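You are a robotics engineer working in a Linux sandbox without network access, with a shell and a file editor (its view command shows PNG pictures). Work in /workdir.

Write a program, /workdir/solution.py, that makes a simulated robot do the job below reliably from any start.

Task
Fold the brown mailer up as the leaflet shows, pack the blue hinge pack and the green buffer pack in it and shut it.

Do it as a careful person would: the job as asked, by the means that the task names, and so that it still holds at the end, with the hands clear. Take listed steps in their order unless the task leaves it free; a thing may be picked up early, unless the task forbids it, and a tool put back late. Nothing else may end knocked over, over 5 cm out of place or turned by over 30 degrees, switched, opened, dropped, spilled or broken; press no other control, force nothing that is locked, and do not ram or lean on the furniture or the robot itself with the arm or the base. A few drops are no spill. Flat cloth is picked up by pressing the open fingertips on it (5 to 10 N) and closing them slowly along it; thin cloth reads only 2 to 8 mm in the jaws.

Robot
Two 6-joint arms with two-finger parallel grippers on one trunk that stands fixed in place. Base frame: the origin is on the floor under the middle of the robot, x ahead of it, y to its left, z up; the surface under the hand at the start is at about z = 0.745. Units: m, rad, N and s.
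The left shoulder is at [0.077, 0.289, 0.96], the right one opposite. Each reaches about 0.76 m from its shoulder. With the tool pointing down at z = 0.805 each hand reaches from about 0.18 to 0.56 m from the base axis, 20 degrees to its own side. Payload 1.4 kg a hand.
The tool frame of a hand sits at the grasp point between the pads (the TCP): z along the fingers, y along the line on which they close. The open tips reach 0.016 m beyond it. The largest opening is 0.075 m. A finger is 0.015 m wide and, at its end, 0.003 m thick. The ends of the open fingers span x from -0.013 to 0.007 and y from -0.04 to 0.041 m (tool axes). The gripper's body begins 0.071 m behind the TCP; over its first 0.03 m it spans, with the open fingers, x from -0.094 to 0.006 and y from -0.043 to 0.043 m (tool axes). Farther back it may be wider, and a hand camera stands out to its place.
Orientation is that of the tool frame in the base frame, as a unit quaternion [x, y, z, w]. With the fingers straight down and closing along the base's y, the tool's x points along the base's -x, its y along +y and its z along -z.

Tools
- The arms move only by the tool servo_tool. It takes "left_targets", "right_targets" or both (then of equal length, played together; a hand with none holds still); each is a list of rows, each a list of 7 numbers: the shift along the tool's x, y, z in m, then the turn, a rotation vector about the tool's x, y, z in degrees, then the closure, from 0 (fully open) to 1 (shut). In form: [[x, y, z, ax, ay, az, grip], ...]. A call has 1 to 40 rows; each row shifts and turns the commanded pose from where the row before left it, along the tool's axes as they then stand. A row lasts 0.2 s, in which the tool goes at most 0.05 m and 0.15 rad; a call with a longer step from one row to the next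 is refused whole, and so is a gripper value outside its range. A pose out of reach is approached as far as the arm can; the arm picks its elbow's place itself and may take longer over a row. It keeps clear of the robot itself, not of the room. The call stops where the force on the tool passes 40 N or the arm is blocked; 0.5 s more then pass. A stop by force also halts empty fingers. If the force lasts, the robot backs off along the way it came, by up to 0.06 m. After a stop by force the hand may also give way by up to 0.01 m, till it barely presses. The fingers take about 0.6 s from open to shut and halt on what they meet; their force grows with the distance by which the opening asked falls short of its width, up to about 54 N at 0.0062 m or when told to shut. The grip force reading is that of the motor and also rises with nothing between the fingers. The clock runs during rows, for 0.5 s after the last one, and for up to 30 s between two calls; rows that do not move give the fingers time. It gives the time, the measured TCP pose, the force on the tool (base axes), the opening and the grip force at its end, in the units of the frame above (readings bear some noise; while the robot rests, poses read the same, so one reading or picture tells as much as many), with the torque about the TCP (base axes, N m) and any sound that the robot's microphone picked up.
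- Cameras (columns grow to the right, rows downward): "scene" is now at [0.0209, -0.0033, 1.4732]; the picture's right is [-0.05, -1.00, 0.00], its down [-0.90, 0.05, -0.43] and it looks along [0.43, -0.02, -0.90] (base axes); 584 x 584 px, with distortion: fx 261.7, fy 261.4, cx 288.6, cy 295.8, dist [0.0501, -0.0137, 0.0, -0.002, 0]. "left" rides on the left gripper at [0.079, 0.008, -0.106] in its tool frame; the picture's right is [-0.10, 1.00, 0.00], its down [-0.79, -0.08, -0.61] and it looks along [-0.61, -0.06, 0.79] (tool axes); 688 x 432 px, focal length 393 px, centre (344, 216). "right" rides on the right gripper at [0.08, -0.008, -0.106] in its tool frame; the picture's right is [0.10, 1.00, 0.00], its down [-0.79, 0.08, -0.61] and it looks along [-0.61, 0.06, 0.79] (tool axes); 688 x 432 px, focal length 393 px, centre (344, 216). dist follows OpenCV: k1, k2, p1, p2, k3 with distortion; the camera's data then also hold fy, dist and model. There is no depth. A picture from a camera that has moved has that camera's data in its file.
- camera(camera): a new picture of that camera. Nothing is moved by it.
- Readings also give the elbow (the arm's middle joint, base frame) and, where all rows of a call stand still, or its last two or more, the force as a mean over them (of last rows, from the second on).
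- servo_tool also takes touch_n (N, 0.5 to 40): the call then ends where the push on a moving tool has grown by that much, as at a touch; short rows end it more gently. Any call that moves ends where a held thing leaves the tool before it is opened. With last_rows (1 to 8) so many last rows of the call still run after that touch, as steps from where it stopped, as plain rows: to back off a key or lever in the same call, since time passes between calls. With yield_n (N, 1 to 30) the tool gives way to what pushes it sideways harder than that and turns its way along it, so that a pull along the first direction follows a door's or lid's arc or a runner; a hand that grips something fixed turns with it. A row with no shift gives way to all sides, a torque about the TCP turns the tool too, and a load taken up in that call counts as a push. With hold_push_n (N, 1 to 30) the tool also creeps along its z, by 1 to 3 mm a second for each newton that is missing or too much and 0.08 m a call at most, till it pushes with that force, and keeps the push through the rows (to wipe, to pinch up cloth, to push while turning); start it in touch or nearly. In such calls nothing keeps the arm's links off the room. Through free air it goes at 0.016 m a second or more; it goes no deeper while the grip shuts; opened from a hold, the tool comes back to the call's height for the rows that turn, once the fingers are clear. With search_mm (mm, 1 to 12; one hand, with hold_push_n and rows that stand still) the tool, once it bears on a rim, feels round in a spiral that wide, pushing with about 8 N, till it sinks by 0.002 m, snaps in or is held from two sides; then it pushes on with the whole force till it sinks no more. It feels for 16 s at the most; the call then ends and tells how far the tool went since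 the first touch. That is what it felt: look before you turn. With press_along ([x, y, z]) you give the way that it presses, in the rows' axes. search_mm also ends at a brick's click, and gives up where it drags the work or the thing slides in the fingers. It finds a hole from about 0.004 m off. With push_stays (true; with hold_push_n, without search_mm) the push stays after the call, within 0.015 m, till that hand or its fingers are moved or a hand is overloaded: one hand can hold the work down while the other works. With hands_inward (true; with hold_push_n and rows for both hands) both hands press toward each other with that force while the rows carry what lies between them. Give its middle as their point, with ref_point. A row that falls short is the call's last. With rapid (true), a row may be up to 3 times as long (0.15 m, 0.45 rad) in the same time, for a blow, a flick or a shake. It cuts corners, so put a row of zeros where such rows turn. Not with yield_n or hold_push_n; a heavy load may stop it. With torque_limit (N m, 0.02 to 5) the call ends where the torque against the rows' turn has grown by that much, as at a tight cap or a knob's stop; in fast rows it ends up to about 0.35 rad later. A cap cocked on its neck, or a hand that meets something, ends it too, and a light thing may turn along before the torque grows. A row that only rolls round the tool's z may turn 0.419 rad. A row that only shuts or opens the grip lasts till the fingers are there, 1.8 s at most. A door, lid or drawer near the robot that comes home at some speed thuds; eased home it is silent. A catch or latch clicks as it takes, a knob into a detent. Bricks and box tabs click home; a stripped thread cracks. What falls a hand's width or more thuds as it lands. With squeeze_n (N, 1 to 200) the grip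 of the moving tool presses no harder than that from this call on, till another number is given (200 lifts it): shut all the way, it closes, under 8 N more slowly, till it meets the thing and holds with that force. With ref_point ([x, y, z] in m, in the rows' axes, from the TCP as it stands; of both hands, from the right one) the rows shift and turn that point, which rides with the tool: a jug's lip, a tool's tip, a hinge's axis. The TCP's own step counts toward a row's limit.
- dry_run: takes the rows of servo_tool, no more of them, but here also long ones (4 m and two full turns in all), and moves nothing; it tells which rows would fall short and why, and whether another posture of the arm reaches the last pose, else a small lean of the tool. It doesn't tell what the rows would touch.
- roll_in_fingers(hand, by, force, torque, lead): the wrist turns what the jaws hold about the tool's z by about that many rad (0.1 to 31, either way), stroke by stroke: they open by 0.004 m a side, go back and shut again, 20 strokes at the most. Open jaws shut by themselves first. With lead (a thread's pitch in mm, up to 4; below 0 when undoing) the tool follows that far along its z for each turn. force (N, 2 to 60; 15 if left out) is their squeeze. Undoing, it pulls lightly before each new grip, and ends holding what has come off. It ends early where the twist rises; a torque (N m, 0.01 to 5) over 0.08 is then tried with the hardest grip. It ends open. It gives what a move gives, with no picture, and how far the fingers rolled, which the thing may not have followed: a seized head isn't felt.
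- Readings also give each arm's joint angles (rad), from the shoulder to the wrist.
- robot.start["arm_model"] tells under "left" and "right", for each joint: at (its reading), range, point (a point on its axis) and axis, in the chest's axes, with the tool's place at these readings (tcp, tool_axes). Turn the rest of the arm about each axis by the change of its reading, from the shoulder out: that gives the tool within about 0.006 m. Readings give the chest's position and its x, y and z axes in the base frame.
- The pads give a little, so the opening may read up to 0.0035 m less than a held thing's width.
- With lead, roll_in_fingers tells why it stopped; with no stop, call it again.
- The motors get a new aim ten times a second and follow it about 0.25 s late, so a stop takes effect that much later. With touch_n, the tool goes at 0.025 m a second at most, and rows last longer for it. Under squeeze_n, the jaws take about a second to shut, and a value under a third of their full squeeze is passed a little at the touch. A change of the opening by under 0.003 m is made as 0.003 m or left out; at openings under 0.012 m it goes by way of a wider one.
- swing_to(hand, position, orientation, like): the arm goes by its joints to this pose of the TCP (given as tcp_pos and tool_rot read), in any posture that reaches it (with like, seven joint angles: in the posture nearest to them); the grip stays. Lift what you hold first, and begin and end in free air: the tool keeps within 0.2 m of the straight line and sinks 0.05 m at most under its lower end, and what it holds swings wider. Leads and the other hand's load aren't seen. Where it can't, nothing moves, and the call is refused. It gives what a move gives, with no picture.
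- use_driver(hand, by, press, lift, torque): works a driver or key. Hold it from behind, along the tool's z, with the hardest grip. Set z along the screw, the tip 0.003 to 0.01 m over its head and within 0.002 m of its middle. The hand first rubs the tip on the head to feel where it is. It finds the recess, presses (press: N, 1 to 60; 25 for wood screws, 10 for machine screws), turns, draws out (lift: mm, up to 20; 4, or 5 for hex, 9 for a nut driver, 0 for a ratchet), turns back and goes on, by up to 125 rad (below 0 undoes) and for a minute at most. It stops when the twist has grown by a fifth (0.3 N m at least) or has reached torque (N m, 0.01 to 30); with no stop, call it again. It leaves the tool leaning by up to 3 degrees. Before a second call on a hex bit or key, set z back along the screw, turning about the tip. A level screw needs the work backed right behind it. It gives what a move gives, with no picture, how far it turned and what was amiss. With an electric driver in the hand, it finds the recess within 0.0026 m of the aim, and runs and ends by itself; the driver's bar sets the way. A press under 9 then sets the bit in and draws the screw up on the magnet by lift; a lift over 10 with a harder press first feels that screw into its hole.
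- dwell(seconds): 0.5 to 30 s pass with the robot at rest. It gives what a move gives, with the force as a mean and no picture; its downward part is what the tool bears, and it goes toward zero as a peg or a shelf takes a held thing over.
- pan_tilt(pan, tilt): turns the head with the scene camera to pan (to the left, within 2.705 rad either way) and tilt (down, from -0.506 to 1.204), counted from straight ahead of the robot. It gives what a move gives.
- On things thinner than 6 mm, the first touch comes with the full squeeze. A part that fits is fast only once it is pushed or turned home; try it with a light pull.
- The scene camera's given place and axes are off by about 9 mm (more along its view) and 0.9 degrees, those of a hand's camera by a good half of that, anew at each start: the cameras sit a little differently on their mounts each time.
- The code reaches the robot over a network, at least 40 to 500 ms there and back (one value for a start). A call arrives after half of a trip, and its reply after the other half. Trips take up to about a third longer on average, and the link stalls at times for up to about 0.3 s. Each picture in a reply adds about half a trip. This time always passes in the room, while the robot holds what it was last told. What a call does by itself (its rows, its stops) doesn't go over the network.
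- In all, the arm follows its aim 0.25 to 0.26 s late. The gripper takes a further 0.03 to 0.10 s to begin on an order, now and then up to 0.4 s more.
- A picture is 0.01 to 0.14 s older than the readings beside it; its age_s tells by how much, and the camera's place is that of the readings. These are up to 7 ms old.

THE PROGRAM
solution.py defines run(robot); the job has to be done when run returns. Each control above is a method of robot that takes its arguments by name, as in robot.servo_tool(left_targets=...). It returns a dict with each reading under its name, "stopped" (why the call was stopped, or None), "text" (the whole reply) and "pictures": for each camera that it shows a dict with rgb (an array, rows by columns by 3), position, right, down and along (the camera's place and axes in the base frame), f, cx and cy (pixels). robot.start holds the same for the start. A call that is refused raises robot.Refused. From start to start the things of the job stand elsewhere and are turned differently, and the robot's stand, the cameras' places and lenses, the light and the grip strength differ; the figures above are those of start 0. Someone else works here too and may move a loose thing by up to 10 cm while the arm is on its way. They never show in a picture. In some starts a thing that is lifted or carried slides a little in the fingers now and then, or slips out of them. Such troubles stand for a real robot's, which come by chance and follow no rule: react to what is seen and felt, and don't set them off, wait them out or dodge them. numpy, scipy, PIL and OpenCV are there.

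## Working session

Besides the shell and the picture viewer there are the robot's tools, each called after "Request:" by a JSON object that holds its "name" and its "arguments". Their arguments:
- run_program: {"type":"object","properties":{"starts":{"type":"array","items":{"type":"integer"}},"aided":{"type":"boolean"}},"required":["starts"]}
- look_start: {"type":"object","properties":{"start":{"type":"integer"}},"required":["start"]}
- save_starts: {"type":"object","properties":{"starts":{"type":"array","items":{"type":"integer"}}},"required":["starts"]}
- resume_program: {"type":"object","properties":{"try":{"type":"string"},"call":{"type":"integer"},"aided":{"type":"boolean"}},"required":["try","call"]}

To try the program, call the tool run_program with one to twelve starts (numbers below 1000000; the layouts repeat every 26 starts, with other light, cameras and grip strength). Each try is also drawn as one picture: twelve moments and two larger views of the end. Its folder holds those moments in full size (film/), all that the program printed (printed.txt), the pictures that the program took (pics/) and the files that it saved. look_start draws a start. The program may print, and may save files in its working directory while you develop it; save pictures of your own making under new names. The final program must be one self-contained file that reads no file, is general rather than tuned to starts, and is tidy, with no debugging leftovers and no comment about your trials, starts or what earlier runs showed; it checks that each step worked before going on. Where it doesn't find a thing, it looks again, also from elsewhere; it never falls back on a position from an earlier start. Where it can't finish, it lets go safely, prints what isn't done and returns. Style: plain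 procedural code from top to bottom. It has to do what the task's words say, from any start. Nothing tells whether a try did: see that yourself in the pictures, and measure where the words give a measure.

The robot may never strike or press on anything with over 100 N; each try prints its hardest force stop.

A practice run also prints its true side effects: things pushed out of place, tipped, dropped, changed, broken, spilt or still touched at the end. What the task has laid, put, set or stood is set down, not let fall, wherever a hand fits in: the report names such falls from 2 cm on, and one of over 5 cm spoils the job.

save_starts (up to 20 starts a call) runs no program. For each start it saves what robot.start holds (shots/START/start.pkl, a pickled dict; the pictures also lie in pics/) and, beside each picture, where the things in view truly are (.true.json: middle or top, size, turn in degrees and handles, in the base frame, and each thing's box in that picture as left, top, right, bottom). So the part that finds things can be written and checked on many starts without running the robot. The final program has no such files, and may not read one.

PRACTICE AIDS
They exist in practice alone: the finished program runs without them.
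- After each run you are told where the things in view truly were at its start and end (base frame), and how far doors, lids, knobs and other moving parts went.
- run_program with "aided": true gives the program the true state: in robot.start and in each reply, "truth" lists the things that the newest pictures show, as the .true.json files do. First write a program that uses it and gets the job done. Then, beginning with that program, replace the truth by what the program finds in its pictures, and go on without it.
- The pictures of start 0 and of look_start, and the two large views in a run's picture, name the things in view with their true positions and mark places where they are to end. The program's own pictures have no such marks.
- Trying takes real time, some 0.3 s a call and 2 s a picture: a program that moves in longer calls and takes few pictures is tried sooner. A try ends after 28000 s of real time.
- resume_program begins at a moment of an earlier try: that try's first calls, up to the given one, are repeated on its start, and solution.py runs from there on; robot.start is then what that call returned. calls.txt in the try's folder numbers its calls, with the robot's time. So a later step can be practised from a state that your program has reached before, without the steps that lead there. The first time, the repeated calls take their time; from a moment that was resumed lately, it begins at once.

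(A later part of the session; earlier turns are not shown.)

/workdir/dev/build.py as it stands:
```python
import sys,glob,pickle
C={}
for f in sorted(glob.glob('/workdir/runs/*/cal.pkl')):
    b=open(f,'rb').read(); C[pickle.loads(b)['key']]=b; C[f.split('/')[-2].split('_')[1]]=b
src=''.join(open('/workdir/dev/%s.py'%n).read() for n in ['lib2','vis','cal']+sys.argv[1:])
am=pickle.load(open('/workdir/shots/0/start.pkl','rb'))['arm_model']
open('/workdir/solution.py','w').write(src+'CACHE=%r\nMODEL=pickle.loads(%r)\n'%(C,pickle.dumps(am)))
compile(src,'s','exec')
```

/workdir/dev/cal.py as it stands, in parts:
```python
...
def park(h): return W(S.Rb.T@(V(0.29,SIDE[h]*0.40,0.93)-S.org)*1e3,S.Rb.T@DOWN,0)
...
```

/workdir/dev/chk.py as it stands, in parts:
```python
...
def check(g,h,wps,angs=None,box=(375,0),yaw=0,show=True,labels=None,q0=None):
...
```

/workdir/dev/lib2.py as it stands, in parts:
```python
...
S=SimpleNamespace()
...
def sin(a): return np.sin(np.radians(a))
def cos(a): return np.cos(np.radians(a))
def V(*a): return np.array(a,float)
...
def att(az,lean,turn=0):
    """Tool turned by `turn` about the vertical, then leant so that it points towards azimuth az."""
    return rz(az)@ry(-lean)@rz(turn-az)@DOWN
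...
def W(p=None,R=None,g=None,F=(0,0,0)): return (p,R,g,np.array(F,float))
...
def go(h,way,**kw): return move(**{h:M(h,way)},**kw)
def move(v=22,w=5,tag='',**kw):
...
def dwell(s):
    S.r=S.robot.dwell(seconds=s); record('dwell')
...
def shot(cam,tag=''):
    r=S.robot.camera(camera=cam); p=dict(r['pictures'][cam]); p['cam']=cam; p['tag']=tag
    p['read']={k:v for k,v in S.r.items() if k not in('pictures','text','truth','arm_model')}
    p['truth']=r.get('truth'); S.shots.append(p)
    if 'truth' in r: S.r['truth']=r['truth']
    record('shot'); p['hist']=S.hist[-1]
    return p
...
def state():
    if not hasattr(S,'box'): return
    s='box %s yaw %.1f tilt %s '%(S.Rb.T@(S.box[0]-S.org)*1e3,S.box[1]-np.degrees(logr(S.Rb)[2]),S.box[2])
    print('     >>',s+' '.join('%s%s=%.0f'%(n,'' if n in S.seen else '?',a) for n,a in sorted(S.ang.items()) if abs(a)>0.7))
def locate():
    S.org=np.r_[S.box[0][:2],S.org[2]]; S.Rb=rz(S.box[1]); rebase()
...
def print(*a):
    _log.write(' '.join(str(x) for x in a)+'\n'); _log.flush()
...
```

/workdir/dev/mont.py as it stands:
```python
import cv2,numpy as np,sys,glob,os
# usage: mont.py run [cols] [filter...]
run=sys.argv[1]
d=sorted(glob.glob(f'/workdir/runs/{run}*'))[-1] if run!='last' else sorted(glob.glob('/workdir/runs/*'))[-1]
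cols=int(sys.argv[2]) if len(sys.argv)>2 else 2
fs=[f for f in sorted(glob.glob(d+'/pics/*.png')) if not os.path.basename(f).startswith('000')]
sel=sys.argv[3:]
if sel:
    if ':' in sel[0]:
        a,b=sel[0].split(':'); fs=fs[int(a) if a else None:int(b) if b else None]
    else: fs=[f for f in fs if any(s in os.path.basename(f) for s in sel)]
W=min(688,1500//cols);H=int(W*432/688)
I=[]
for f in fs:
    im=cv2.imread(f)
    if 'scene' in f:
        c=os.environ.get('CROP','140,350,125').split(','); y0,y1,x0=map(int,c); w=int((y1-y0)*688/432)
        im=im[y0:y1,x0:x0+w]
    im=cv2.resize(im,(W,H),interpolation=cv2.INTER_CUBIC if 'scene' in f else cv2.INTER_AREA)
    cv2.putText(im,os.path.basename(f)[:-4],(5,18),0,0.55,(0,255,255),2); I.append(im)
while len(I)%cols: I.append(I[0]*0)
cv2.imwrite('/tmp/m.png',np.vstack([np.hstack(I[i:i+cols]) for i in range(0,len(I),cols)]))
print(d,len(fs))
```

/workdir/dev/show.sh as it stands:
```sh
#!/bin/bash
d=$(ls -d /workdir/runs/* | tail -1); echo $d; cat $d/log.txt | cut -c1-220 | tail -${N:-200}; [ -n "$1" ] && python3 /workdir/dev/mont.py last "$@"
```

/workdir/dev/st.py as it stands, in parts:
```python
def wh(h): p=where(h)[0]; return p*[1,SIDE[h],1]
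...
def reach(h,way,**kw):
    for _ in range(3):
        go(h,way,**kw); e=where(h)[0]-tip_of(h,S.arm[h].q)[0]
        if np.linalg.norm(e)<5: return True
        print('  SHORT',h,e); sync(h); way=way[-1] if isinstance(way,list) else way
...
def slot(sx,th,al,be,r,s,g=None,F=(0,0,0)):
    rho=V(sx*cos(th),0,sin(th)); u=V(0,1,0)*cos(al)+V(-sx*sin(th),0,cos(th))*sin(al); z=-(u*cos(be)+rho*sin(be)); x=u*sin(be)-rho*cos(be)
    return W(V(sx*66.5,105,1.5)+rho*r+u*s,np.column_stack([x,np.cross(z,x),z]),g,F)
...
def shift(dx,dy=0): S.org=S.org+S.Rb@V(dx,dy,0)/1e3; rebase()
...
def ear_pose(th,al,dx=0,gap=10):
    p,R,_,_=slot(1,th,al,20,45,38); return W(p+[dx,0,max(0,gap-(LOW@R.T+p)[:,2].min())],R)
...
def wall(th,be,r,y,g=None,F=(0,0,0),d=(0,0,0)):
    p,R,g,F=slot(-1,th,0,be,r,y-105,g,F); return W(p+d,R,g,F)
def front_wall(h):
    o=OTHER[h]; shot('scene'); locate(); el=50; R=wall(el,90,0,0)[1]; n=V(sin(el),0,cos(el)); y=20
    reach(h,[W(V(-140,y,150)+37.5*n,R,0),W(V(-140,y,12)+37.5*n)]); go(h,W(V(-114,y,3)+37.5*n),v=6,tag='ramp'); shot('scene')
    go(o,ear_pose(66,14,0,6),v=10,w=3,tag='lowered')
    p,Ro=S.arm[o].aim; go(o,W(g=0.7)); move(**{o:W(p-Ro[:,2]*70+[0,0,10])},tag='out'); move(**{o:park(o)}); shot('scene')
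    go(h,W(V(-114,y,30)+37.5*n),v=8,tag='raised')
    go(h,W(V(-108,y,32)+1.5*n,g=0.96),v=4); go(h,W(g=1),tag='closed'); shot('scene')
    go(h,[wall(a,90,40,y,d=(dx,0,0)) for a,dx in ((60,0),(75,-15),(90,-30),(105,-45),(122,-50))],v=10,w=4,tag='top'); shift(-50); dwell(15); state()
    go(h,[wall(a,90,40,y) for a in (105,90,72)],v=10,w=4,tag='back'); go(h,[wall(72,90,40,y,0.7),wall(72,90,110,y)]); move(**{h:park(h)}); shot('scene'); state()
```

View /tmp/m.png

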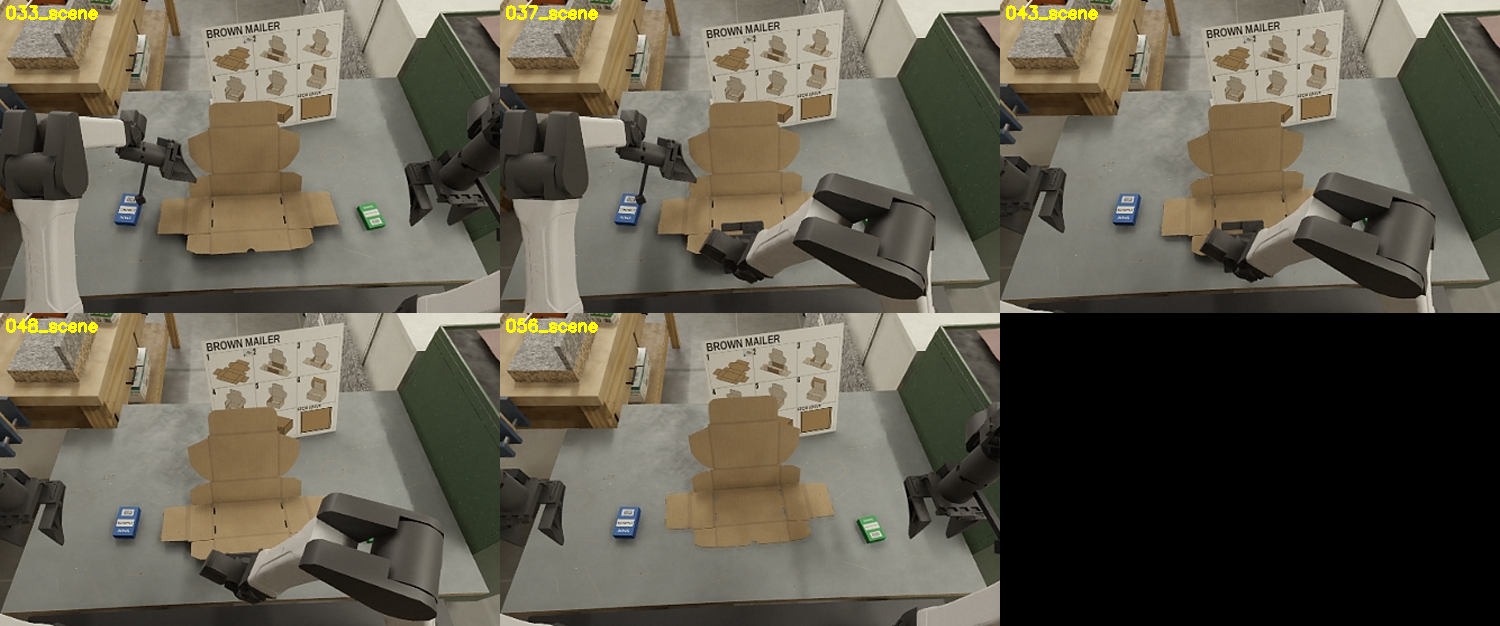

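```bash
cd /workdir; python3 - <<'EOF'
s=open('dev/st.py').read()
i=s.index('def front_wall(')
s=s[:i]+'''def front_wall(h):
    o=OTHER[h]; shot('scene'); locate(); el=47; y=-30; r=34
    reach(h,[wall(el,90,r,y,0,d=(-45,0,110)),wall(el,90,r,y,d=(-45,0,12))]); go(h,wall(el,90,r,y,d=(0,0,8)),v=8,tag='around')
    go(h,W(g=1),tag='closed'); shot('scene')
    go(o,ear_pose(66,14,0,6),v=10,w=3,tag='lowered')
    p,Ro=S.arm[o].aim; go(o,W(g=0.7)); move(**{o:W(p-Ro[:,2]*70+[0,0,10])},tag='out'); move(**{o:park(o)})
    go(h,[wall(a,90,r,y,d=(dx,0,3)) for a,dx in ((60,0),(75,-15),(90,-30),(105,-45),(122,-50))],v=10,w=4,tag='top'); shift(-50); dwell(15); state()
    go(h,[wall(a,90,r,y,d=(0,0,2)) for a in (105,90,72)],v=10,w=4,tag='back'); go(h,W(g=0.7)); go(h,wall(72,90,110,y)); move(**{h:park(h)}); shot('scene'); state()
'''
open('dev/st.py','w').write(s)
EOF
python3 dev/build.py st e10
```

```text
(no output)
```

Request:
{"name": "run_program", "arguments": {"starts": [2], "aided": true}}

```text
start 2: the program ran to its end; ended at 122 s after 39 calls; force stops 0; side effects: none; picture: runs/026_start2/film.png
truly, at the start (base frame, m): brown mailer middle [0.375, -0.025, 0.746], turned -90.0 degrees; blue hinge pack middle [0.44, 0.312, 0.755], turned 83.0 degrees; brown mailer inside top [0.379, -0.025, 0.748], turned -90.0 degrees; green buffer pack middle [0.389, -0.379, 0.754], turned -79.0 degrees; brown mailer left front ear middle [0.276, 0.11, 0.746], turned to -0.0 degrees (shut 90.0, open 0.0); brown mailer right front ear middle [0.276, -0.16, 0.746], turned to -0.0 degrees (shut 90.0, open 0.0); brown mailer front wall middle [0.275, -0.025, 0.746], turned to 0.0 degrees (shut 90.0, open 0.0); brown mailer left outer wall middle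 [0.375, 0.117, 0.746], turned to 0.0 degrees (shut 90.0, open 0.0); brown mailer right outer wall middle [0.375, -0.167, 0.746], turned to 0.0 degrees (shut 90.0, open 0.0); brown mailer right wall top middle [0.375, -0.205, 0.746], turned to 0.0 degrees (shut 90.0, open 0.0); brown mailer left wall top middle [0.375, 0.155, 0.746], turned to 0.0 degrees (shut 90.0, open 0.0); brown mailer right inner wall middle [0.375, -0.242, 0.746], turned to 0.0 degrees (shut 90.0, open 0.0); brown mailer left inner wall middle [0.375, 0.192, 0.746], turned to 0.0 degrees (shut 90.0, open 0.0); brown mailer right back ear middle [0.474, -0.16, 0.746], turned to 0.0 degrees (shut 90.0, open 0.0); brown mailer left back ear middle [0.474, 0.11, 0.746], turned to 0.0 degrees (shut 90.0, open 0.0); brown mailer back wall middle [0.476, -0.025, 0.746], turned to -0.0 degrees (shut 90.0, open 0.0)
truly, at the end (base frame, m): brown mailer middle [0.369, -0.032, 0.746], turned -87.0 degrees; blue hinge pack middle [0.439, 0.314, 0.755], turned 84.0 degrees; brown mailer inside top [0.373, -0.032, 0.748], turned -87.0 degrees; green buffer pack middle [0.389, -0.379, 0.754], turned -79.0 degrees; brown mailer right inner wall middle [0.38, -0.249, 0.747], turned to 0.0 degrees (shut 90.0, open 0.0); brown mailer right front ear middle [0.296, -0.171, 0.776], turned to 0.4 degrees (shut 90.0, open 0.0); brown mailer right wall top middle [0.378, -0.212, 0.747], turned to 0.0 degrees (shut 90.0, open 0.0); brown mailer left inner wall middle [0.358, 0.184, 0.747], turned to -0.0 degrees (shut 90.0, open 0.0); brown mailer right outer wall middle [0.376, -0.175, 0.747], turned to 0.4 degrees (shut 90.0, open 0.0); brown mailer left wall top middle [0.36, 0.147, 0.747], turned to 0.0 degrees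 (shut 90.0, open 0.0); brown mailer right back ear middle [0.456, -0.163, 0.776], turned to 0.1 degrees (shut 90.0, open 0.0); brown mailer right lid wing middle [0.497, -0.149, 0.869], turned to 0.1 degrees (shut 90.0, open 0.0); brown mailer left front ear middle [0.282, 0.098, 0.776], turned to 0.8 degrees (shut 90.0, open 0.0); brown mailer left outer wall middle [0.362, 0.11, 0.747], turned to 0.3 degrees (shut 90.0, open 0.0); brown mailer left lid wing middle [0.484, 0.096, 0.869], turned to 0.0 degrees (shut 90.0, open 0.0); brown mailer left back ear middle [0.435, 0.105, 0.779], turned to 14.5 degrees (shut 90.0, open 0.0)
truly, parts that move: brown mailer left front ear turns from 90 (shut) to 0 (open) degrees: -0 at the start, -0 to 0.8 on the way, 0.8 at the end; brown mailer right front ear turns from 90 (shut) to 0 (open) degrees: -0 at the start, -0 to 0.7 on the way, 0.4 at the end; brown mailer front wall turns from 90 (shut) to 0 (open) degrees: 0 at the start, 0 to 111.8 on the way, 65.5 at the end; brown mailer left outer wall turns from 90 (shut) to 0 (open) degrees: 0 at the start, -0.2 to 2.4 on the way, 0.3 at the end; brown mailer right outer wall turns from 90 (shut) to 0 (open) degrees: 0 at the start, 0 to 1.1 on the way, 0.4 at the end; brown mailer right wall top turns from 90 (shut) to 0 (open) degrees: 0 at the start, 0 to 0 on the way, 0 at the end; brown mailer left wall top turns from 90 (shut) to 0 (open) degrees: 0 at the start, 0 to 0 on the way, 0 at the end; brown mailer right inner wall turns from 90 (shut) to 0 (open) degrees: 0 at the start, 0 to 0 on the way, 0 at the end
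```

```bash
cd /workdir; N=24 CROP=100,380,70 dev/show.sh 3
```

```text
/workdir/runs/026_start2
#19 in t=43 l at [114.2 135.8  25.1] err [ 2.7 -0.3  1.8] 0.6 F [1.1, 0.0, 0.3] op 28.1
     >> box [0. 0. 1.] yaw 0.0 tilt 0 lbe=34
#20 pinch t=44 l at [114.2 135.8  25.1] err [ 2.7 -0.3  1.8] 0.6 F [-1.4, -0.2, -0.2] op 1.9
     >> box [-0. -1.  1.] yaw 0.0 tilt 0 lbe=34
#21 top t=53 l at [129.1 140.5  53.7] err [-6.6 -2.4 -1.8] 2.5 F [-0.4, 0.4, 0.9] op 1.9
     >> box [90.  -2.2  9. ] yaw -4.0 tilt 6 B=128 F=5 lbe=-2
     >> box [-9.3 -2.2  8. ] yaw -4.0 tilt 6 B=128 F=5 lbe=-2
#23 tilted t=74 l at [ 89.4 139.6  49.2] err [ 3.9 -1.1  4.8] 1.2 F [-3.1, 0.2, 0.4] op 1.9
     >> box [ 9.7 -7.5 10. ] yaw 3.0 tilt 8 B=59 F=1 lbe=17 lfe=1
#26 around t=82 r at [-89.6  30.4  35.1] err [0.1 0.4 0.8] 0.3 F [-1.2, -1.0, 0.4] op 75.1
     >> box [0. 0. 9.] yaw 0.0 tilt 8 B=59 F=1 lbe=17 lfe=1
#27 closed t=83 r at [-84.9  31.7  40.2] err [4.8 1.7 5.8] 1.9 F [-0.6, -1.9, 1.6] op 2.2
     >> box [ 0.  0. 10.] yaw 0.0 tilt 8 B=60 F=36 lO=1 lbe=17 lfe=1
#29 lowered t=85 l at [ 76.7 142.5  52.2] err [0.3 0.6 5.9] 1.0 F [1.2, 2.5, 2.5] op 1.9
     >> box [ 0.9 -2.1 13. ] yaw 0.0 tilt 8 B=74 F=36 lO=2 lbe=15 lfe=1
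#31 out t=87 l at [ 73.9 204.9  86.8] err [ 2.3 -0.8  2.1] 0.4 F [4.0, 1.3, -0.7] op 22.9
     >> box [-0.1 -1.  11. ] yaw -1.0 tilt 9 B=68 F=36 lO=2 lbe=14 lfe=1
  IK short top right 4 [-98.5  30.   33.3] [0.4 4.8] [ 42.9  69.   45.8  88.4  69.7 -54.8]
#33 top t=96 r at [-94.7  27.   37.1] err [ 3.8 -3.   3.8] 6.1 F [1.9, 1.5, 1.4] op 2.2
     >> box [-35.2  -1.7   7. ] yaw -1.0 tilt 4 B=65 F=111 lbe=14 lfe=1 rO=1
     >> box [14.8 -1.7  7. ] yaw -1.0 tilt 4 B=65 F=112 lbe=14 lfe=1 rO=1
#35 back t=115 r at [-76.6  31.6  37.2] err [0.4 1.6 1.4] 0.3 F [1.4, 2.0, -0.8] op 1.9
     >> box [-2.   2.4  6. ] yaw 0.0 tilt 4 B=65 F=67 lbe=14 lfe=1
     >> box [-2.   2.4  0. ] yaw 0.0 tilt 0 B?=65 F?=66 lbe=14 lfe=1
/workdir/runs/026_start2 3
```

```bash
cd /workdir; cat >> dev/st.py <<'EOF'
def ear_push(sx,th,al,s=45,r=14,d=4.5):
    p=slot(sx,th,al,0,r,s)[0]; out=V(0,1,0)*sin(al)-V(-sx*sin(th),0,cos(th))*cos(al)
    k=np.interp(al,(60,140),(0,1)); return W(p+d*out,att(-90+sx*20*k,48,-90+sx*20*k),1)
BRACE=att(-45,33)
def ear(h,sx,top=148,wait=10):
    th=S.ang['B' if sx>0 else 'F']; n=h[0]+('be' if sx>0 else 'fe')
    p,R,_,_=ear_push(sx,th,-22,62,20); reach(h,[W(p+[0,60,90],R,1),W(p+[0,30,10]),W(p)])
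    go(h,[ear_push(sx,th,a,s,r) for a,s,r in ((0,55,18),(20,50,15),(40,45,14),(60,45,14),(80,45,14),(100,45,14),(120,45,16),(135,45,18),(top,45,20))],v=12,tag='ear'); dwell(wait); state()
    go(h,[ear_push(sx,th,a,45,r) for a,r in ((125,16),(100,14),(75,14))]+[W(ear_push(sx,th,75)[0]+[0,50,50])],v=15)
    go(h,W(wh(h)+[0,20,70]),tag='free')
EOF
cat > /tmp/t4.py <<'EOF'
import sys; sys.path.insert(0,'/workdir/dev')
from chk import *
g=off.lib('lib2','vis','cal','st'); globals().update({k:g[k] for k in 'V W sin cos att rz rx ry slot ear_push'.split()})
for sx,n in ((1,'lbe'),(-1,'lfe')):
    T=[(-22,62,20),(0,55,18),(20,50,15),(40,45,14),(60,45,14),(80,45,14),(100,45,14),(120,45,16),(135,45,18),(148,45,20)]
    wps=[ear_push(sx,66,*t) for t in T]
    check(g,'left',wps,[{'B':66,'F':66,n:max(0,t[0]),**({'lbe':85} if sx<0 else {})} for t in T],box=(370,0))
    print([check(g,'left',wps,box=(370,by),show=False) for by in (-125,-50,50,125)])
check(g,'left',[W((0,55,3),g['BRACE'],1)],[dict(B=66,F=66,lbe=85,lfe=85)])
EOF
python3 /tmp/t4.py | sed 's/array//g; s/\.//g; s/  */ /g'
```

```text
0 [100 161 9] err 0 0 q [ 5 46 97 31 42 -83] z fing 4 body 15 plate 188 {'lbe': '1f1', 'lW': '-7f4'}
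1 [ 78 160 16] err 0 0 q [ 5 41 104 29 42 -83] z fing 12 body 22 plate 187 {'lbe': '-5tip', 'lO': '7tip', 'lW': '4rail'}
2 [ 61 154 20] err 0 0 q [ 6 38 110 26 42 -81] z fing 16 body 27 plate 195 {'lbe': '-4tip', 'lO': '9tip'}
3 [ 49 142 25] err 0 0 q [ 8 35 113 22 43 -78] z fing 20 body 31 plate 201 {'lbe': '-6f1'}
4 [ 39 131 29] err 0 0 q [ 10 33 116 20 43 -75] z fing 25 body 36 plate 199 {'lbe': '-4tip'}
5 [ 32 117 32] err 0 0 q [ 13 29 123 9 45 -64] z fing 28 body 38 plate 172 {'lbe': '-2tip'}
6 [ 31 102 33] err 0 0 q [ 16 28 127 -0 48 -54] z fing 28 body 39 plate 152 {'lbe': '-1tip'}
7 [35 86 33] err 0 0 q [ 19 28 128 -8 52 -44] z fing 28 body 39 plate 140 {'lbe': '0tip'}
8 [42 76 32] err 0 0 q [ 21 28 128 -12 55 -39] z fing 28 body 38 plate 136 {'lbe': '-0tip'}
9 [49 69 31] err 0 0 q [ 22 30 126 -13 57 -37] z fing 27 body 37 plate 140 {'lbe': '0tip'}
[([ 0, 0, 15, 132]), ([ 0, 0, 15, 133]), ([ 0, 0, 15, 144]), ([ 0, 0, 15, 162])]
0 [-100 161 9] err 0 0 q [ 9 17 153 0 43 -77] z fing 4 body 15 plate 65 {'lfe': '1f1'}
1 [-78 160 16] err 0 0 q [ 8 18 147 6 43 -78] z fing 12 body 22 plate 87 {'lfe': '-5tip', 'lO': '7tip'}
2 [-61 154 20] err 0 0 q [ 9 20 143 7 43 -76] z fing 16 body 27 plate 104 {'lfe': '-5tip', 'lO': '9tip'}
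3 [-49 142 25] err 0 0 q [ 11 20 140 7 43 -74] z fing 20 body 31 plate 115 {'lfe': '-6f1'}
4 [-39 131 29] err 0 0 q [ 13 21 137 8 44 -71] z fing 25 body 36 plate 122 {'lfe': '-4tip'}
5 [-32 117 32] err 0 0 q [ 15 24 132 14 43 -75] z fing 28 body 38 plate 133 {'lfe': '-2tip'}
6 [-31 102 33] err 0 0 q [ 18 26 127 19 43 -79] z fing 28 body 39 plate 134 {'lfe': '-1tip'}
7 [-35 86 33] err 0 0 q [ 20 28 123 23 42 -82] z fing 28 body 39 plate 131 {'lfe': '-1tip'}
8 [-42 76 32] err 0 0 q [ 22 29 121 25 42 -85] z fing 28 body 38 plate 125 {'lfe': '0tip'}
9 [-49 69 31] err 0 0 q [ 24 29 122 24 42 -84] z fing 27 body 37 plate 118 {'lfe': '0tip'}
[([ 0, 0, 15, 65]), ([ 0, 0, 15, 65]), ([ 0, 0, 15, 65]), ([ 0, 4, 15, 65])]
0 [ 0 55 3] err 0 0 q [ 31 30 130 -12 82 33] z fing -0 body 53 plate 69 {'base': '-2tip', 'F': '9cam', 'Lid': '10f3', 'lfe': '-9rail', 'lbe': '-1f3', 'lW': '7f3'}
```

```bash
cd /workdir; ls; ls dev; ls runs | tail -5; cat dev/lib2.py
```

```text
dev
pics
runs
shots
solution.py
start0
build.py
cal.py
cal0.py
cal1.py
cal2.py
cal3.py
chk.py
e1.py
e10.py
e11.py
e2.py
e3.py
e4.py
e5.py
e6.py
e7.py
e8.py
e9.py
fit0.py
hist.py
kin.py
lib0.py
lib1.py
lib2.py
logs.sh
mont.py
off.py
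rect.py
show.sh
st.py
vis.py
viz.py
022_start2
023_start2
024_start2
025_start2
026_start2
import numpy as np, cv2, pickle
from types import SimpleNamespace
from scipy.spatial.transform import Rotation as Rot
np.set_printoptions(precision=1,suppress=True,linewidth=200)
QMID=np.array([0.7,0.9,1.5,0.8,1.5,0.3]); LAG=np.radians([0.36,0.75,0.48,0.35,0.37,0.33]); SAG=np.radians([0,0.1,0.03,0,0,0]); PLAY=np.radians([0.15,0,0,0,0,0])
KQ=np.array([80,80,80,10,10,10.])
HANDS=('left','right'); SIDE={'left':1,'right':-1}; OTHER={'left':'right','right':'left'}; IDX=[0,1,3,4,5,6]; TIP=0.016
S=SimpleNamespace()
def rotv(v): return cv2.Rodrigues(np.asarray(v,float))[0]
def logr(R): return Rot.from_matrix(R).as_rotvec()
def rx(a): return rotv([np.radians(a),0,0])
def ry(a): return rotv([0,np.radians(a),0])
def rz(a): return rotv([0,0,np.radians(a)])
def sin(a): return np.sin(np.radians(a))
def cos(a): return np.cos(np.radians(a))
def V(*a): return np.array(a,float)
DOWN=np.diag([-1.,1,-1])
def att(az,lean,turn=0):
    """Tool turned by `turn` about the vertical, then leant so that it points towards azimuth az."""
    return rz(az)@ry(-lean)@rz(turn-az)@DOWN
MIR=np.diag([1.,-1,1])
def fk(h,q,pts=False):
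    m=S.arm[h]; R=np.eye(3); t=S.chest.copy(); P=[];A=[]
    for a,p,d in zip(m.axis,m.point,q-m.at):
        P.append(R@p+t);A.append(R@a); r=rotv(a*d); t=R@(p-r@p)+t; R=R@r
    Rt=R@m.R; pos=R@m.tcp+t+TIP*Rt[:,2]; A=np.array(A)
    if pts: return np.array(P),A
    return pos,Rt,np.vstack([np.cross(A,pos-np.array(P)).T,A.T])
def ik(h,p,R,q):
    L=S.arm[h].lim; q=np.clip(q,L[:,0],L[:,1])
    for it in range(40):
        pp,RR,J=fk(h,q); e=np.r_[p-pp,0.04*logr(R@RR.T)]; J[3:]*=0.04
        for _ in range(3):
            d=np.linalg.solve(J.T@J+2e-5*np.eye(6),J.T@e); J[:,((q<=L[:,0])&(d<0))|((q>=L[:,1])&(d>0))]=0
        q=np.clip(q+d*min(1,0.2/(np.abs(d).max()+1e-12)),L[:,0],L[:,1])
        if np.abs(d).max()<1e-4: break
    return q,(np.linalg.norm(e[:3])*1e3,np.degrees(np.linalg.norm(e[3:]))/0.04)
def setup(robot,model,chest=(0,0,0.96)):
    S.robot=robot; S.chest=np.array(chest,float); S.arm={}
    for h in HANDS:
        m=model[h]; ax=np.array(m['axis'])[IDX]
        S.arm[h]=SimpleNamespace(axis=ax/np.linalg.norm(ax,axis=1)[:,None],point=np.array(m['point'])[IDX],at=np.array(m['at'])[IDX],
            tcp=np.array(m['tcp']),R=Rot.from_matrix(np.array(m['tool_axes']).T).as_matrix(),lim=np.array(m['range'])[IDX]+[0.03,-0.03],off=np.zeros(6),slope=np.zeros(6),way=np.zeros(6),dz=0)
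    S.org=np.zeros(3); S.Rb=np.eye(3); S.shots=[]; S.verbose=True; S.hist=[]; S.ang={}
def joints(h): return np.array(S.r[h+'_joint angles'])[IDX]
def sync(h):
    a=S.arm[h]; a.q=joints(h); a.qc=a.q.copy(); a.cmd=fk(h,a.q)[:2]; a.way*=0; a.aim=where(h); a.F=np.zeros(3)
def init(robot,model=None):
    setup(robot,model or robot.start['arm_model']); S.r=robot.start
    for h in HANDS: sync(h); S.arm[h].grip=float(np.clip(1-S.r[h+'_opening']/0.075,0,1))
def tip_of(h,q):
    a=S.arm[h]; p,R,_=fk(h,q+a.off+a.slope*(q-QMID)); return S.Rb.T@(p-S.org)*1e3-[0,0,a.dz],S.Rb.T@R
def where(h): return tip_of(h,joints(h)-PLAY*S.arm[h].way)
def rebase():
    for h in HANDS: S.arm[h].aim=tip_of(h,S.arm[h].q)
def solve(h,p,R,q):
    a=S.arm[h]
    o=a.off+a.slope*(q-QMID); q,e=ik(h,S.org+S.Rb@(p+[0,0,a.dz])*1e-3,S.Rb@R,q+o); return q-a.off-a.slope*(q-o-QMID),e
def W(p=None,R=None,g=None,F=(0,0,0)): return (p,R,g,np.array(F,float))
def M(h,w):
    """A waypoint written for the left hand, mirrored for the right."""
    if h=='left': return w
    if isinstance(w,list): return [M(h,x) for x in w]
    p,R,g,F=w
    return (None if p is None else MIR@np.array(p,float),None if R is None else MIR@R@MIR,g,MIR@F)
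def go(h,way,**kw): return move(**{h:M(h,way)},**kw)
def move(v=22,w=5,tag='',**kw):
    way={h:kw.pop(h) for h in HANDS if h in kw}
    way={h:(x if isinstance(x,list) else [x]) for h,x in way.items()}
    rows={h:[] for h in way}
    for k in range(max(len(x) for x in way.values())):
        tg={}
        for h in way:
            a=S.arm[h]; t=way[h][min(k,len(way[h])-1)]
            tg[h]=(a.aim[0] if t[0] is None else np.array(t[0],float),a.aim[1] if t[1] is None else t[1],a.grip if t[2] is None else t[2],t[3])
        n=max(1,*[int(np.ceil(max(np.linalg.norm(tg[h][0]-S.arm[h].aim[0])/v,np.linalg.norm(tg[h][3]-S.arm[h].F)/(v*0.6 if v>25 else 4),np.degrees(np.linalg.norm(logr(S.arm[h].aim[1].T@tg[h][1])))/w))) for h in way])
        for h in way:
            a=S.arm[h]; p0,R0=a.aim; dr=logr(R0.T@tg[h][1])
            for i in range(1,n+1):
                p=p0+(tg[h][0]-p0)*i/n; F=a.F+(tg[h][3]-a.F)*i/n; g=a.grip+(tg[h][2]-a.grip)*i/n
                a.q,e=solve(h,p,R0@rotv(dr*i/n),a.q)
                if (e[0]>2 or e[1]>2) and i==n: print('  IK short',tag,h,k,p,np.array(e),np.degrees(a.q))
                qc=a.q+fk(h,a.q)[2][:3].T@(S.Rb@F)/KQ
                a.way=np.clip(a.way+(qc-a.qc)/np.radians(0.15),-1,1); a.qc=qc
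                p,R,_=fk(h,qc+LAG*a.way-SAG); cp,cR=a.cmd
                rows[h].append([float(x) for x in np.r_[cR.T@(p-TIP*R[:,2]-cp+TIP*cR[:,2]),np.degrees(logr(cR.T@R)),np.clip(g,0,1)]]); a.cmd=(p,R)
            a.aim=tg[h][:2]; a.grip=tg[h][2]; a.F=tg[h][3]
    N=len(next(iter(rows.values())))
    for i in range(0,N,40):
        S.r=S.robot.servo_tool(**{h+'_targets':rows[h][i:i+40] for h in rows},**kw)
        extra=[l for l in S.r['text'].split('\n') if l.split(':')[0] not in S.r or 'sound' in l]
        extra=[l for l in extra if l and not l.startswith(('left joints','right joints'))]
        if extra: print('  TEXT',extra)
        if S.r['stopped']:
            print('  STOP',S.r['stopped'])
            for h in way: sync(h)
            break
    record(tag)
    if S.verbose or tag:
        for h in way:
            p,R=where(h); a=S.arm[h]
            print('#%d %s t=%.0f %s at'%(len(S.hist)-1,tag,S.r['time_s'],h[0]),p,'err',p-a.aim[0],'%.1f'%np.degrees(np.linalg.norm(logr(R@a.aim[1].T))),'F',S.r[h+'_ft_force'],'op %.1f'%(S.r[h+'_opening']*1e3))
        state()
    return S.r
def dwell(s):
    S.r=S.robot.dwell(seconds=s); record('dwell')
# ---- development aids
def record(tag):
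    T=truth() if 'truth' in S.r else {}
    for n in T:
        if 'now' in T[n]: S.ang[ABBR.get(n,n)]=T[n]['now']
    S.seen=[ABBR.get(n,n) for n in T]
    if 'brown mailer' in T:
        S.box=S.raw=(np.array(T['brown mailer']['centre']),T['brown mailer']['yaw']+90,T['brown mailer']['tilt'])
        if hasattr(S,'true0'): b=S.blank; S.box=(S.raw[0]-S.true0[0]+V(b['x'],b['y'],b['z'])/1e3,S.raw[1]-S.true0[1]+b['yaw'],S.raw[2])
    S.hist.append(dict(tag=tag,aim={h:S.arm[h].aim[0] for h in HANDS},F={h:S.r[h+'_ft_force'] for h in HANDS},ang=dict(S.ang),box=getattr(S,'box',None),org=S.org.copy(),Rb=S.Rb.copy(),hand={h:(where(h),S.r[h+'_opening']*1e3,fk(h,joints(h)+S.arm[h].off,True)) for h in HANDS}))
def shot(cam,tag=''):
    r=S.robot.camera(camera=cam); p=dict(r['pictures'][cam]); p['cam']=cam; p['tag']=tag
    p['read']={k:v for k,v in S.r.items() if k not in('pictures','text','truth','arm_model')}
    p['truth']=r.get('truth'); S.shots.append(p)
    if 'truth' in r: S.r['truth']=r['truth']
    record('shot'); p['hist']=S.hist[-1]
    return p
def save(): pickle.dump(dict(shots=S.shots,start=dict(S.robot.start),hist=S.hist),open('shots.pkl','wb'))
def truth(r=None):
    t=(r or S.r)['truth']
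    return {x['name'].replace('brown mailer ',''):x for x in (t['things'] if isinstance(t,dict) else t)}
ABBR={'front wall':'F','back wall':'B','lid':'Lid','tuck flap':'Tuck','left front ear':'lfe','right front ear':'rfe','left back ear':'lbe','right back ear':'rbe','left outer wall':'lO','left wall top':'lT','left inner wall':'lI','right outer wall':'rO','right wall top':'rT','right inner wall':'rI','left lid wing':'lW','right lid wing':'rW'}
def state():
    if not hasattr(S,'box'): return
    s='box %s yaw %.1f tilt %s '%(S.Rb.T@(S.box[0]-S.org)*1e3,S.box[1]-np.degrees(logr(S.Rb)[2]),S.box[2])
    print('     >>',s+' '.join('%s%s=%.0f'%(n,'' if n in S.seen else '?',a) for n,a in sorted(S.ang.items()) if abs(a)>0.7))
def locate():
    S.org=np.r_[S.box[0][:2],S.org[2]]; S.Rb=rz(S.box[1]); rebase()
def cal2():
    S.arm['left'].off=np.radians([-0.1, -0.32, 0.73, -0.54, 0.84, 3.7]); S.arm['left'].slope=np.radians([-0.16, -0.53, -0.61, -0.84, -0.1, -0.03])
    S.arm['right'].off=np.radians([0.8, -2.13, 2.9, -3.06, 0.67, 1.95]); S.arm['right'].slope=np.radians([0.76, -0.48, -1.38, -1.31, -0.11, -0.1]); S.arm['right'].dz=3
    S.org=np.array([0.375,-0.025,0.745]); rebase()
_log=open('log.txt','w')
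def print(*a):
    _log.write(' '.join(str(x) for x in a)+'\n'); _log.flush()
def run(robot):
    try: main(robot)
    finally: save()
```

```bash
cd /workdir; cat dev/st.py; cat dev/e10.py; cat dev/build.py
```

```text
def wh(h): p=where(h)[0]; return p*[1,SIDE[h],1]
def whR(h): R=where(h)[1]; return R if h=='left' else MIR@R@MIR
def reach(h,way,**kw):
    for _ in range(3):
        go(h,way,**kw); e=where(h)[0]-tip_of(h,S.arm[h].q)[0]
        if np.linalg.norm(e)<5: return True
        print('  SHORT',h,e); sync(h); way=way[-1] if isinstance(way,list) else way
def hold(h,x,y,R=att(-90,30),F=14,g=1):
    reach(h,[W((x,y,130),R,g),W((x,y,14))]); go(h,[W((x,y,3)),W((x,y,3),F=(0,0,-F))],v=4)
def unhold(h):
    p=wh(h); go(h,[W(p),W(p+[0,10,130])]); move(**{h:park(h)})
def slot(sx,th,al,be,r,s,g=None,F=(0,0,0)):
    rho=V(sx*cos(th),0,sin(th)); u=V(0,1,0)*cos(al)+V(-sx*sin(th),0,cos(th))*sin(al); z=-(u*cos(be)+rho*sin(be)); x=u*sin(be)-rho*cos(be)
    return W(V(sx*66.5,105,1.5)+rho*r+u*s,np.column_stack([x,np.cross(z,x),z]),g,F)
def flick(h,edge,az,r,turn=0,lean=20,over=25,rise=45):
    """edge: a point on the free edge; az: the way to the hinge. Returns P(d,z), the waypoint position for the working finger d mm in from the edge."""
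    R=att(az,lean,turn); d=V(cos(az),sin(az),0); f=R[:,1]*37.5*np.sign(R[:,1]@d); P=lambda s,z:V(*edge,z)+d*s+f
    reach(h,[W(P(-4,max(50,wh(h)[2]-40)),R,0),W(P(-4,12))]); go(h,[W(P(-4,1)),W(P(-4,1),F=(0,0,-2.5))],v=4)
    z0=(wh(h)-f)[2]
    go(h,[W(P(-2,z0),F=(0,0,-2)),W(P(over,z0),F=(0,0,-1.5))],v=4); dwell(1)
    go(h,W(P(r-(r-over)*cos(rise),z0+r*sin(rise))),v=100,rapid=True); dwell(0.5)
    print('flick',h,edge,'z0 %.1f'%z0,'err',(where(h)[0]-S.arm[h].aim[0])); state()
    return P,z0
def dry(h,way):
    a=S.arm[h]; q=a.q; cp,cR=a.cmd; rows=[]
    for p,R,g,_ in M(h,way):
        q,e=solve(h,np.array(p,float),R,q); p,R,_=fk(h,q)
        rows.append([float(x) for x in np.r_[cR.T@(p-TIP*R[:,2]-cp+TIP*cR[:,2]),np.degrees(logr(cR.T@R)),g]]); cp,cR=p,R
    r=S.robot.dry_run(**{h+'_targets':rows}); return r['text'].replace('\n',' | '),np.round(e)
def two(way,**kw): return move(left=way,right=M('right',way),**kw)
def shift(dx,dy=0): S.org=S.org+S.Rb@V(dx,dy,0)/1e3; rebase()
LOW=np.array([(96,y,z) for y in (-20,20) for z in (-116,-146)]+[(x,y,-83) for x in (6,-94) for y in (-45,45)])
def ear_pose(th,al,dx=0,gap=10):
    p,R,_,_=slot(1,th,al,20,45,38); return W(p+[dx,0,max(0,gap-(LOW@R.T+p)[:,2].min())],R)
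def back_wall(h,top=136):
    o=OTHER[h]; n=h[0]+'be'; hold(o,20,30)
    for k in range(5):
        locate(); P,z0=flick(h,(95,165),-90,60)
        if S.ang[n]>25: break
        go(h,[W(P(-15,45)),W(P(-15,70))])
    go(h,[W(P(60-50*cos(a)+(3 if a>50 else 0),2+50*sin(a))) for a in (50,65,80)]); dwell(1)
    go(h,[W(P(60-50*cos(a),2+50*sin(a))) for a in (60,45)]+[W(P(-10,50)),W(P(-15,80))],tag='ear free'); unhold(o)
    al=35; dx=320-S.org[0]*1e3
    if dx<-20:
        go(h,[slot(1,0,al,0,42,85,0.62),slot(1,0,al,0,42,38)]); go(h,W(g=1),tag='pinch')
        go(h,W(S.arm[h].aim[0]*[1,SIDE[h],1]+[dx,0,0]),v=12,tag='drag'); go(h,W(g=0.62)); shift(dx); state(); locate()
    else: go(h,slot(1,0,al,20,45,85,0.62))
    go(h,slot(1,0,al,20,45,38),tag='in'); go(h,W(g=1),tag='pinch'); dx=420-S.org[0]*1e3
    go(h,[ear_pose(*t) for t in ((20,33,0),(45,25,0,20),(70,15,0,25),(90,5,dx/3,25),(110,0,dx*2/3,20),(top,-5,dx,15))],v=10,w=4,tag='top'); shift(dx)
    dwell(15); state()
    go(h,[ear_pose(110,0,0,20),ear_pose(90,5,0,20),ear_pose(70,12,0,15),ear_pose(50,20,0,10)],v=10,w=4,tag='tilted')
def wall(th,be,r,y,g=None,F=(0,0,0),d=(0,0,0)):
    p,R,g,F=slot(-1,th,0,be,r,y-105,g,F); return W(p+d,R,g,F)
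def front_wall(h):
    o=OTHER[h]; shot('scene'); locate(); el=47; y=-30; r=34
    reach(h,[wall(el,90,r,y,0,d=(-45,0,110)),wall(el,90,r,y,d=(-45,0,12))]); go(h,wall(el,90,r,y,d=(0,0,8)),v=8,tag='around')
    go(h,W(g=1),tag='closed'); shot('scene')
    go(o,ear_pose(66,14,0,6),v=10,w=3,tag='lowered')
    p,Ro=S.arm[o].aim; go(o,W(g=0.7)); move(**{o:W(p-Ro[:,2]*70+[0,0,10])},tag='out'); move(**{o:park(o)})
    go(h,[wall(a,90,r,y,d=(dx,0,3)) for a,dx in ((60,0),(75,-15),(90,-30),(105,-45),(122,-50))],v=10,w=4,tag='top'); shift(-50); dwell(15); state()
    go(h,[wall(a,90,r,y,d=(0,0,2)) for a in (105,90,72)],v=10,w=4,tag='back'); go(h,W(g=0.7)); go(h,wall(72,90,110,y)); move(**{h:park(h)}); shot('scene'); state()
def ear_push(sx,th,al,s=45,r=14,d=4.5):
    p=slot(sx,th,al,0,r,s)[0]; out=V(0,1,0)*sin(al)-V(-sx*sin(th),0,cos(th))*cos(al)
    k=np.interp(al,(60,140),(0,1)); return W(p+d*out,att(-90+sx*20*k,48,-90+sx*20*k),1)
BRACE=att(-45,33)
def ear(h,sx,top=148,wait=10):
    th=S.ang['B' if sx>0 else 'F']; n=h[0]+('be' if sx>0 else 'fe')
    p,R,_,_=ear_push(sx,th,-22,62,20); reach(h,[W(p+[0,60,90],R,1),W(p+[0,30,10]),W(p)])
    go(h,[ear_push(sx,th,a,s,r) for a,s,r in ((0,55,18),(20,50,15),(40,45,14),(60,45,14),(80,45,14),(100,45,14),(120,45,16),(135,45,18),(top,45,20))],v=12,tag='ear'); dwell(wait); state()
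    go(h,[ear_push(sx,th,a,45,r) for a,r in ((125,16),(100,14),(75,14))]+[W(ear_push(sx,th,75)[0]+[0,50,50])],v=15)
    go(h,W(wh(h)+[0,20,70]),tag='free')
def main(robot):
    init(robot); calibrated(); move(left=park('left'),right=park('right'))
    h='left' if S.org[1]<0.05 else 'right'
    back_wall(h); front_wall(OTHER[h])
import sys,glob,pickle
C={}
for f in sorted(glob.glob('/workdir/runs/*/cal.pkl')):
    b=open(f,'rb').read(); C[pickle.loads(b)['key']]=b; C[f.split('/')[-2].split('_')[1]]=b
src=''.join(open('/workdir/dev/%s.py'%n).read() for n in ['lib2','vis','cal']+sys.argv[1:])
am=pickle.load(open('/workdir/shots/0/start.pkl','rb'))['arm_model']
open('/workdir/solution.py','w').write(src+'CACHE=%r\nMODEL=pickle.loads(%r)\n'%(C,pickle.dumps(am)))
compile(src,'s','exec')
```

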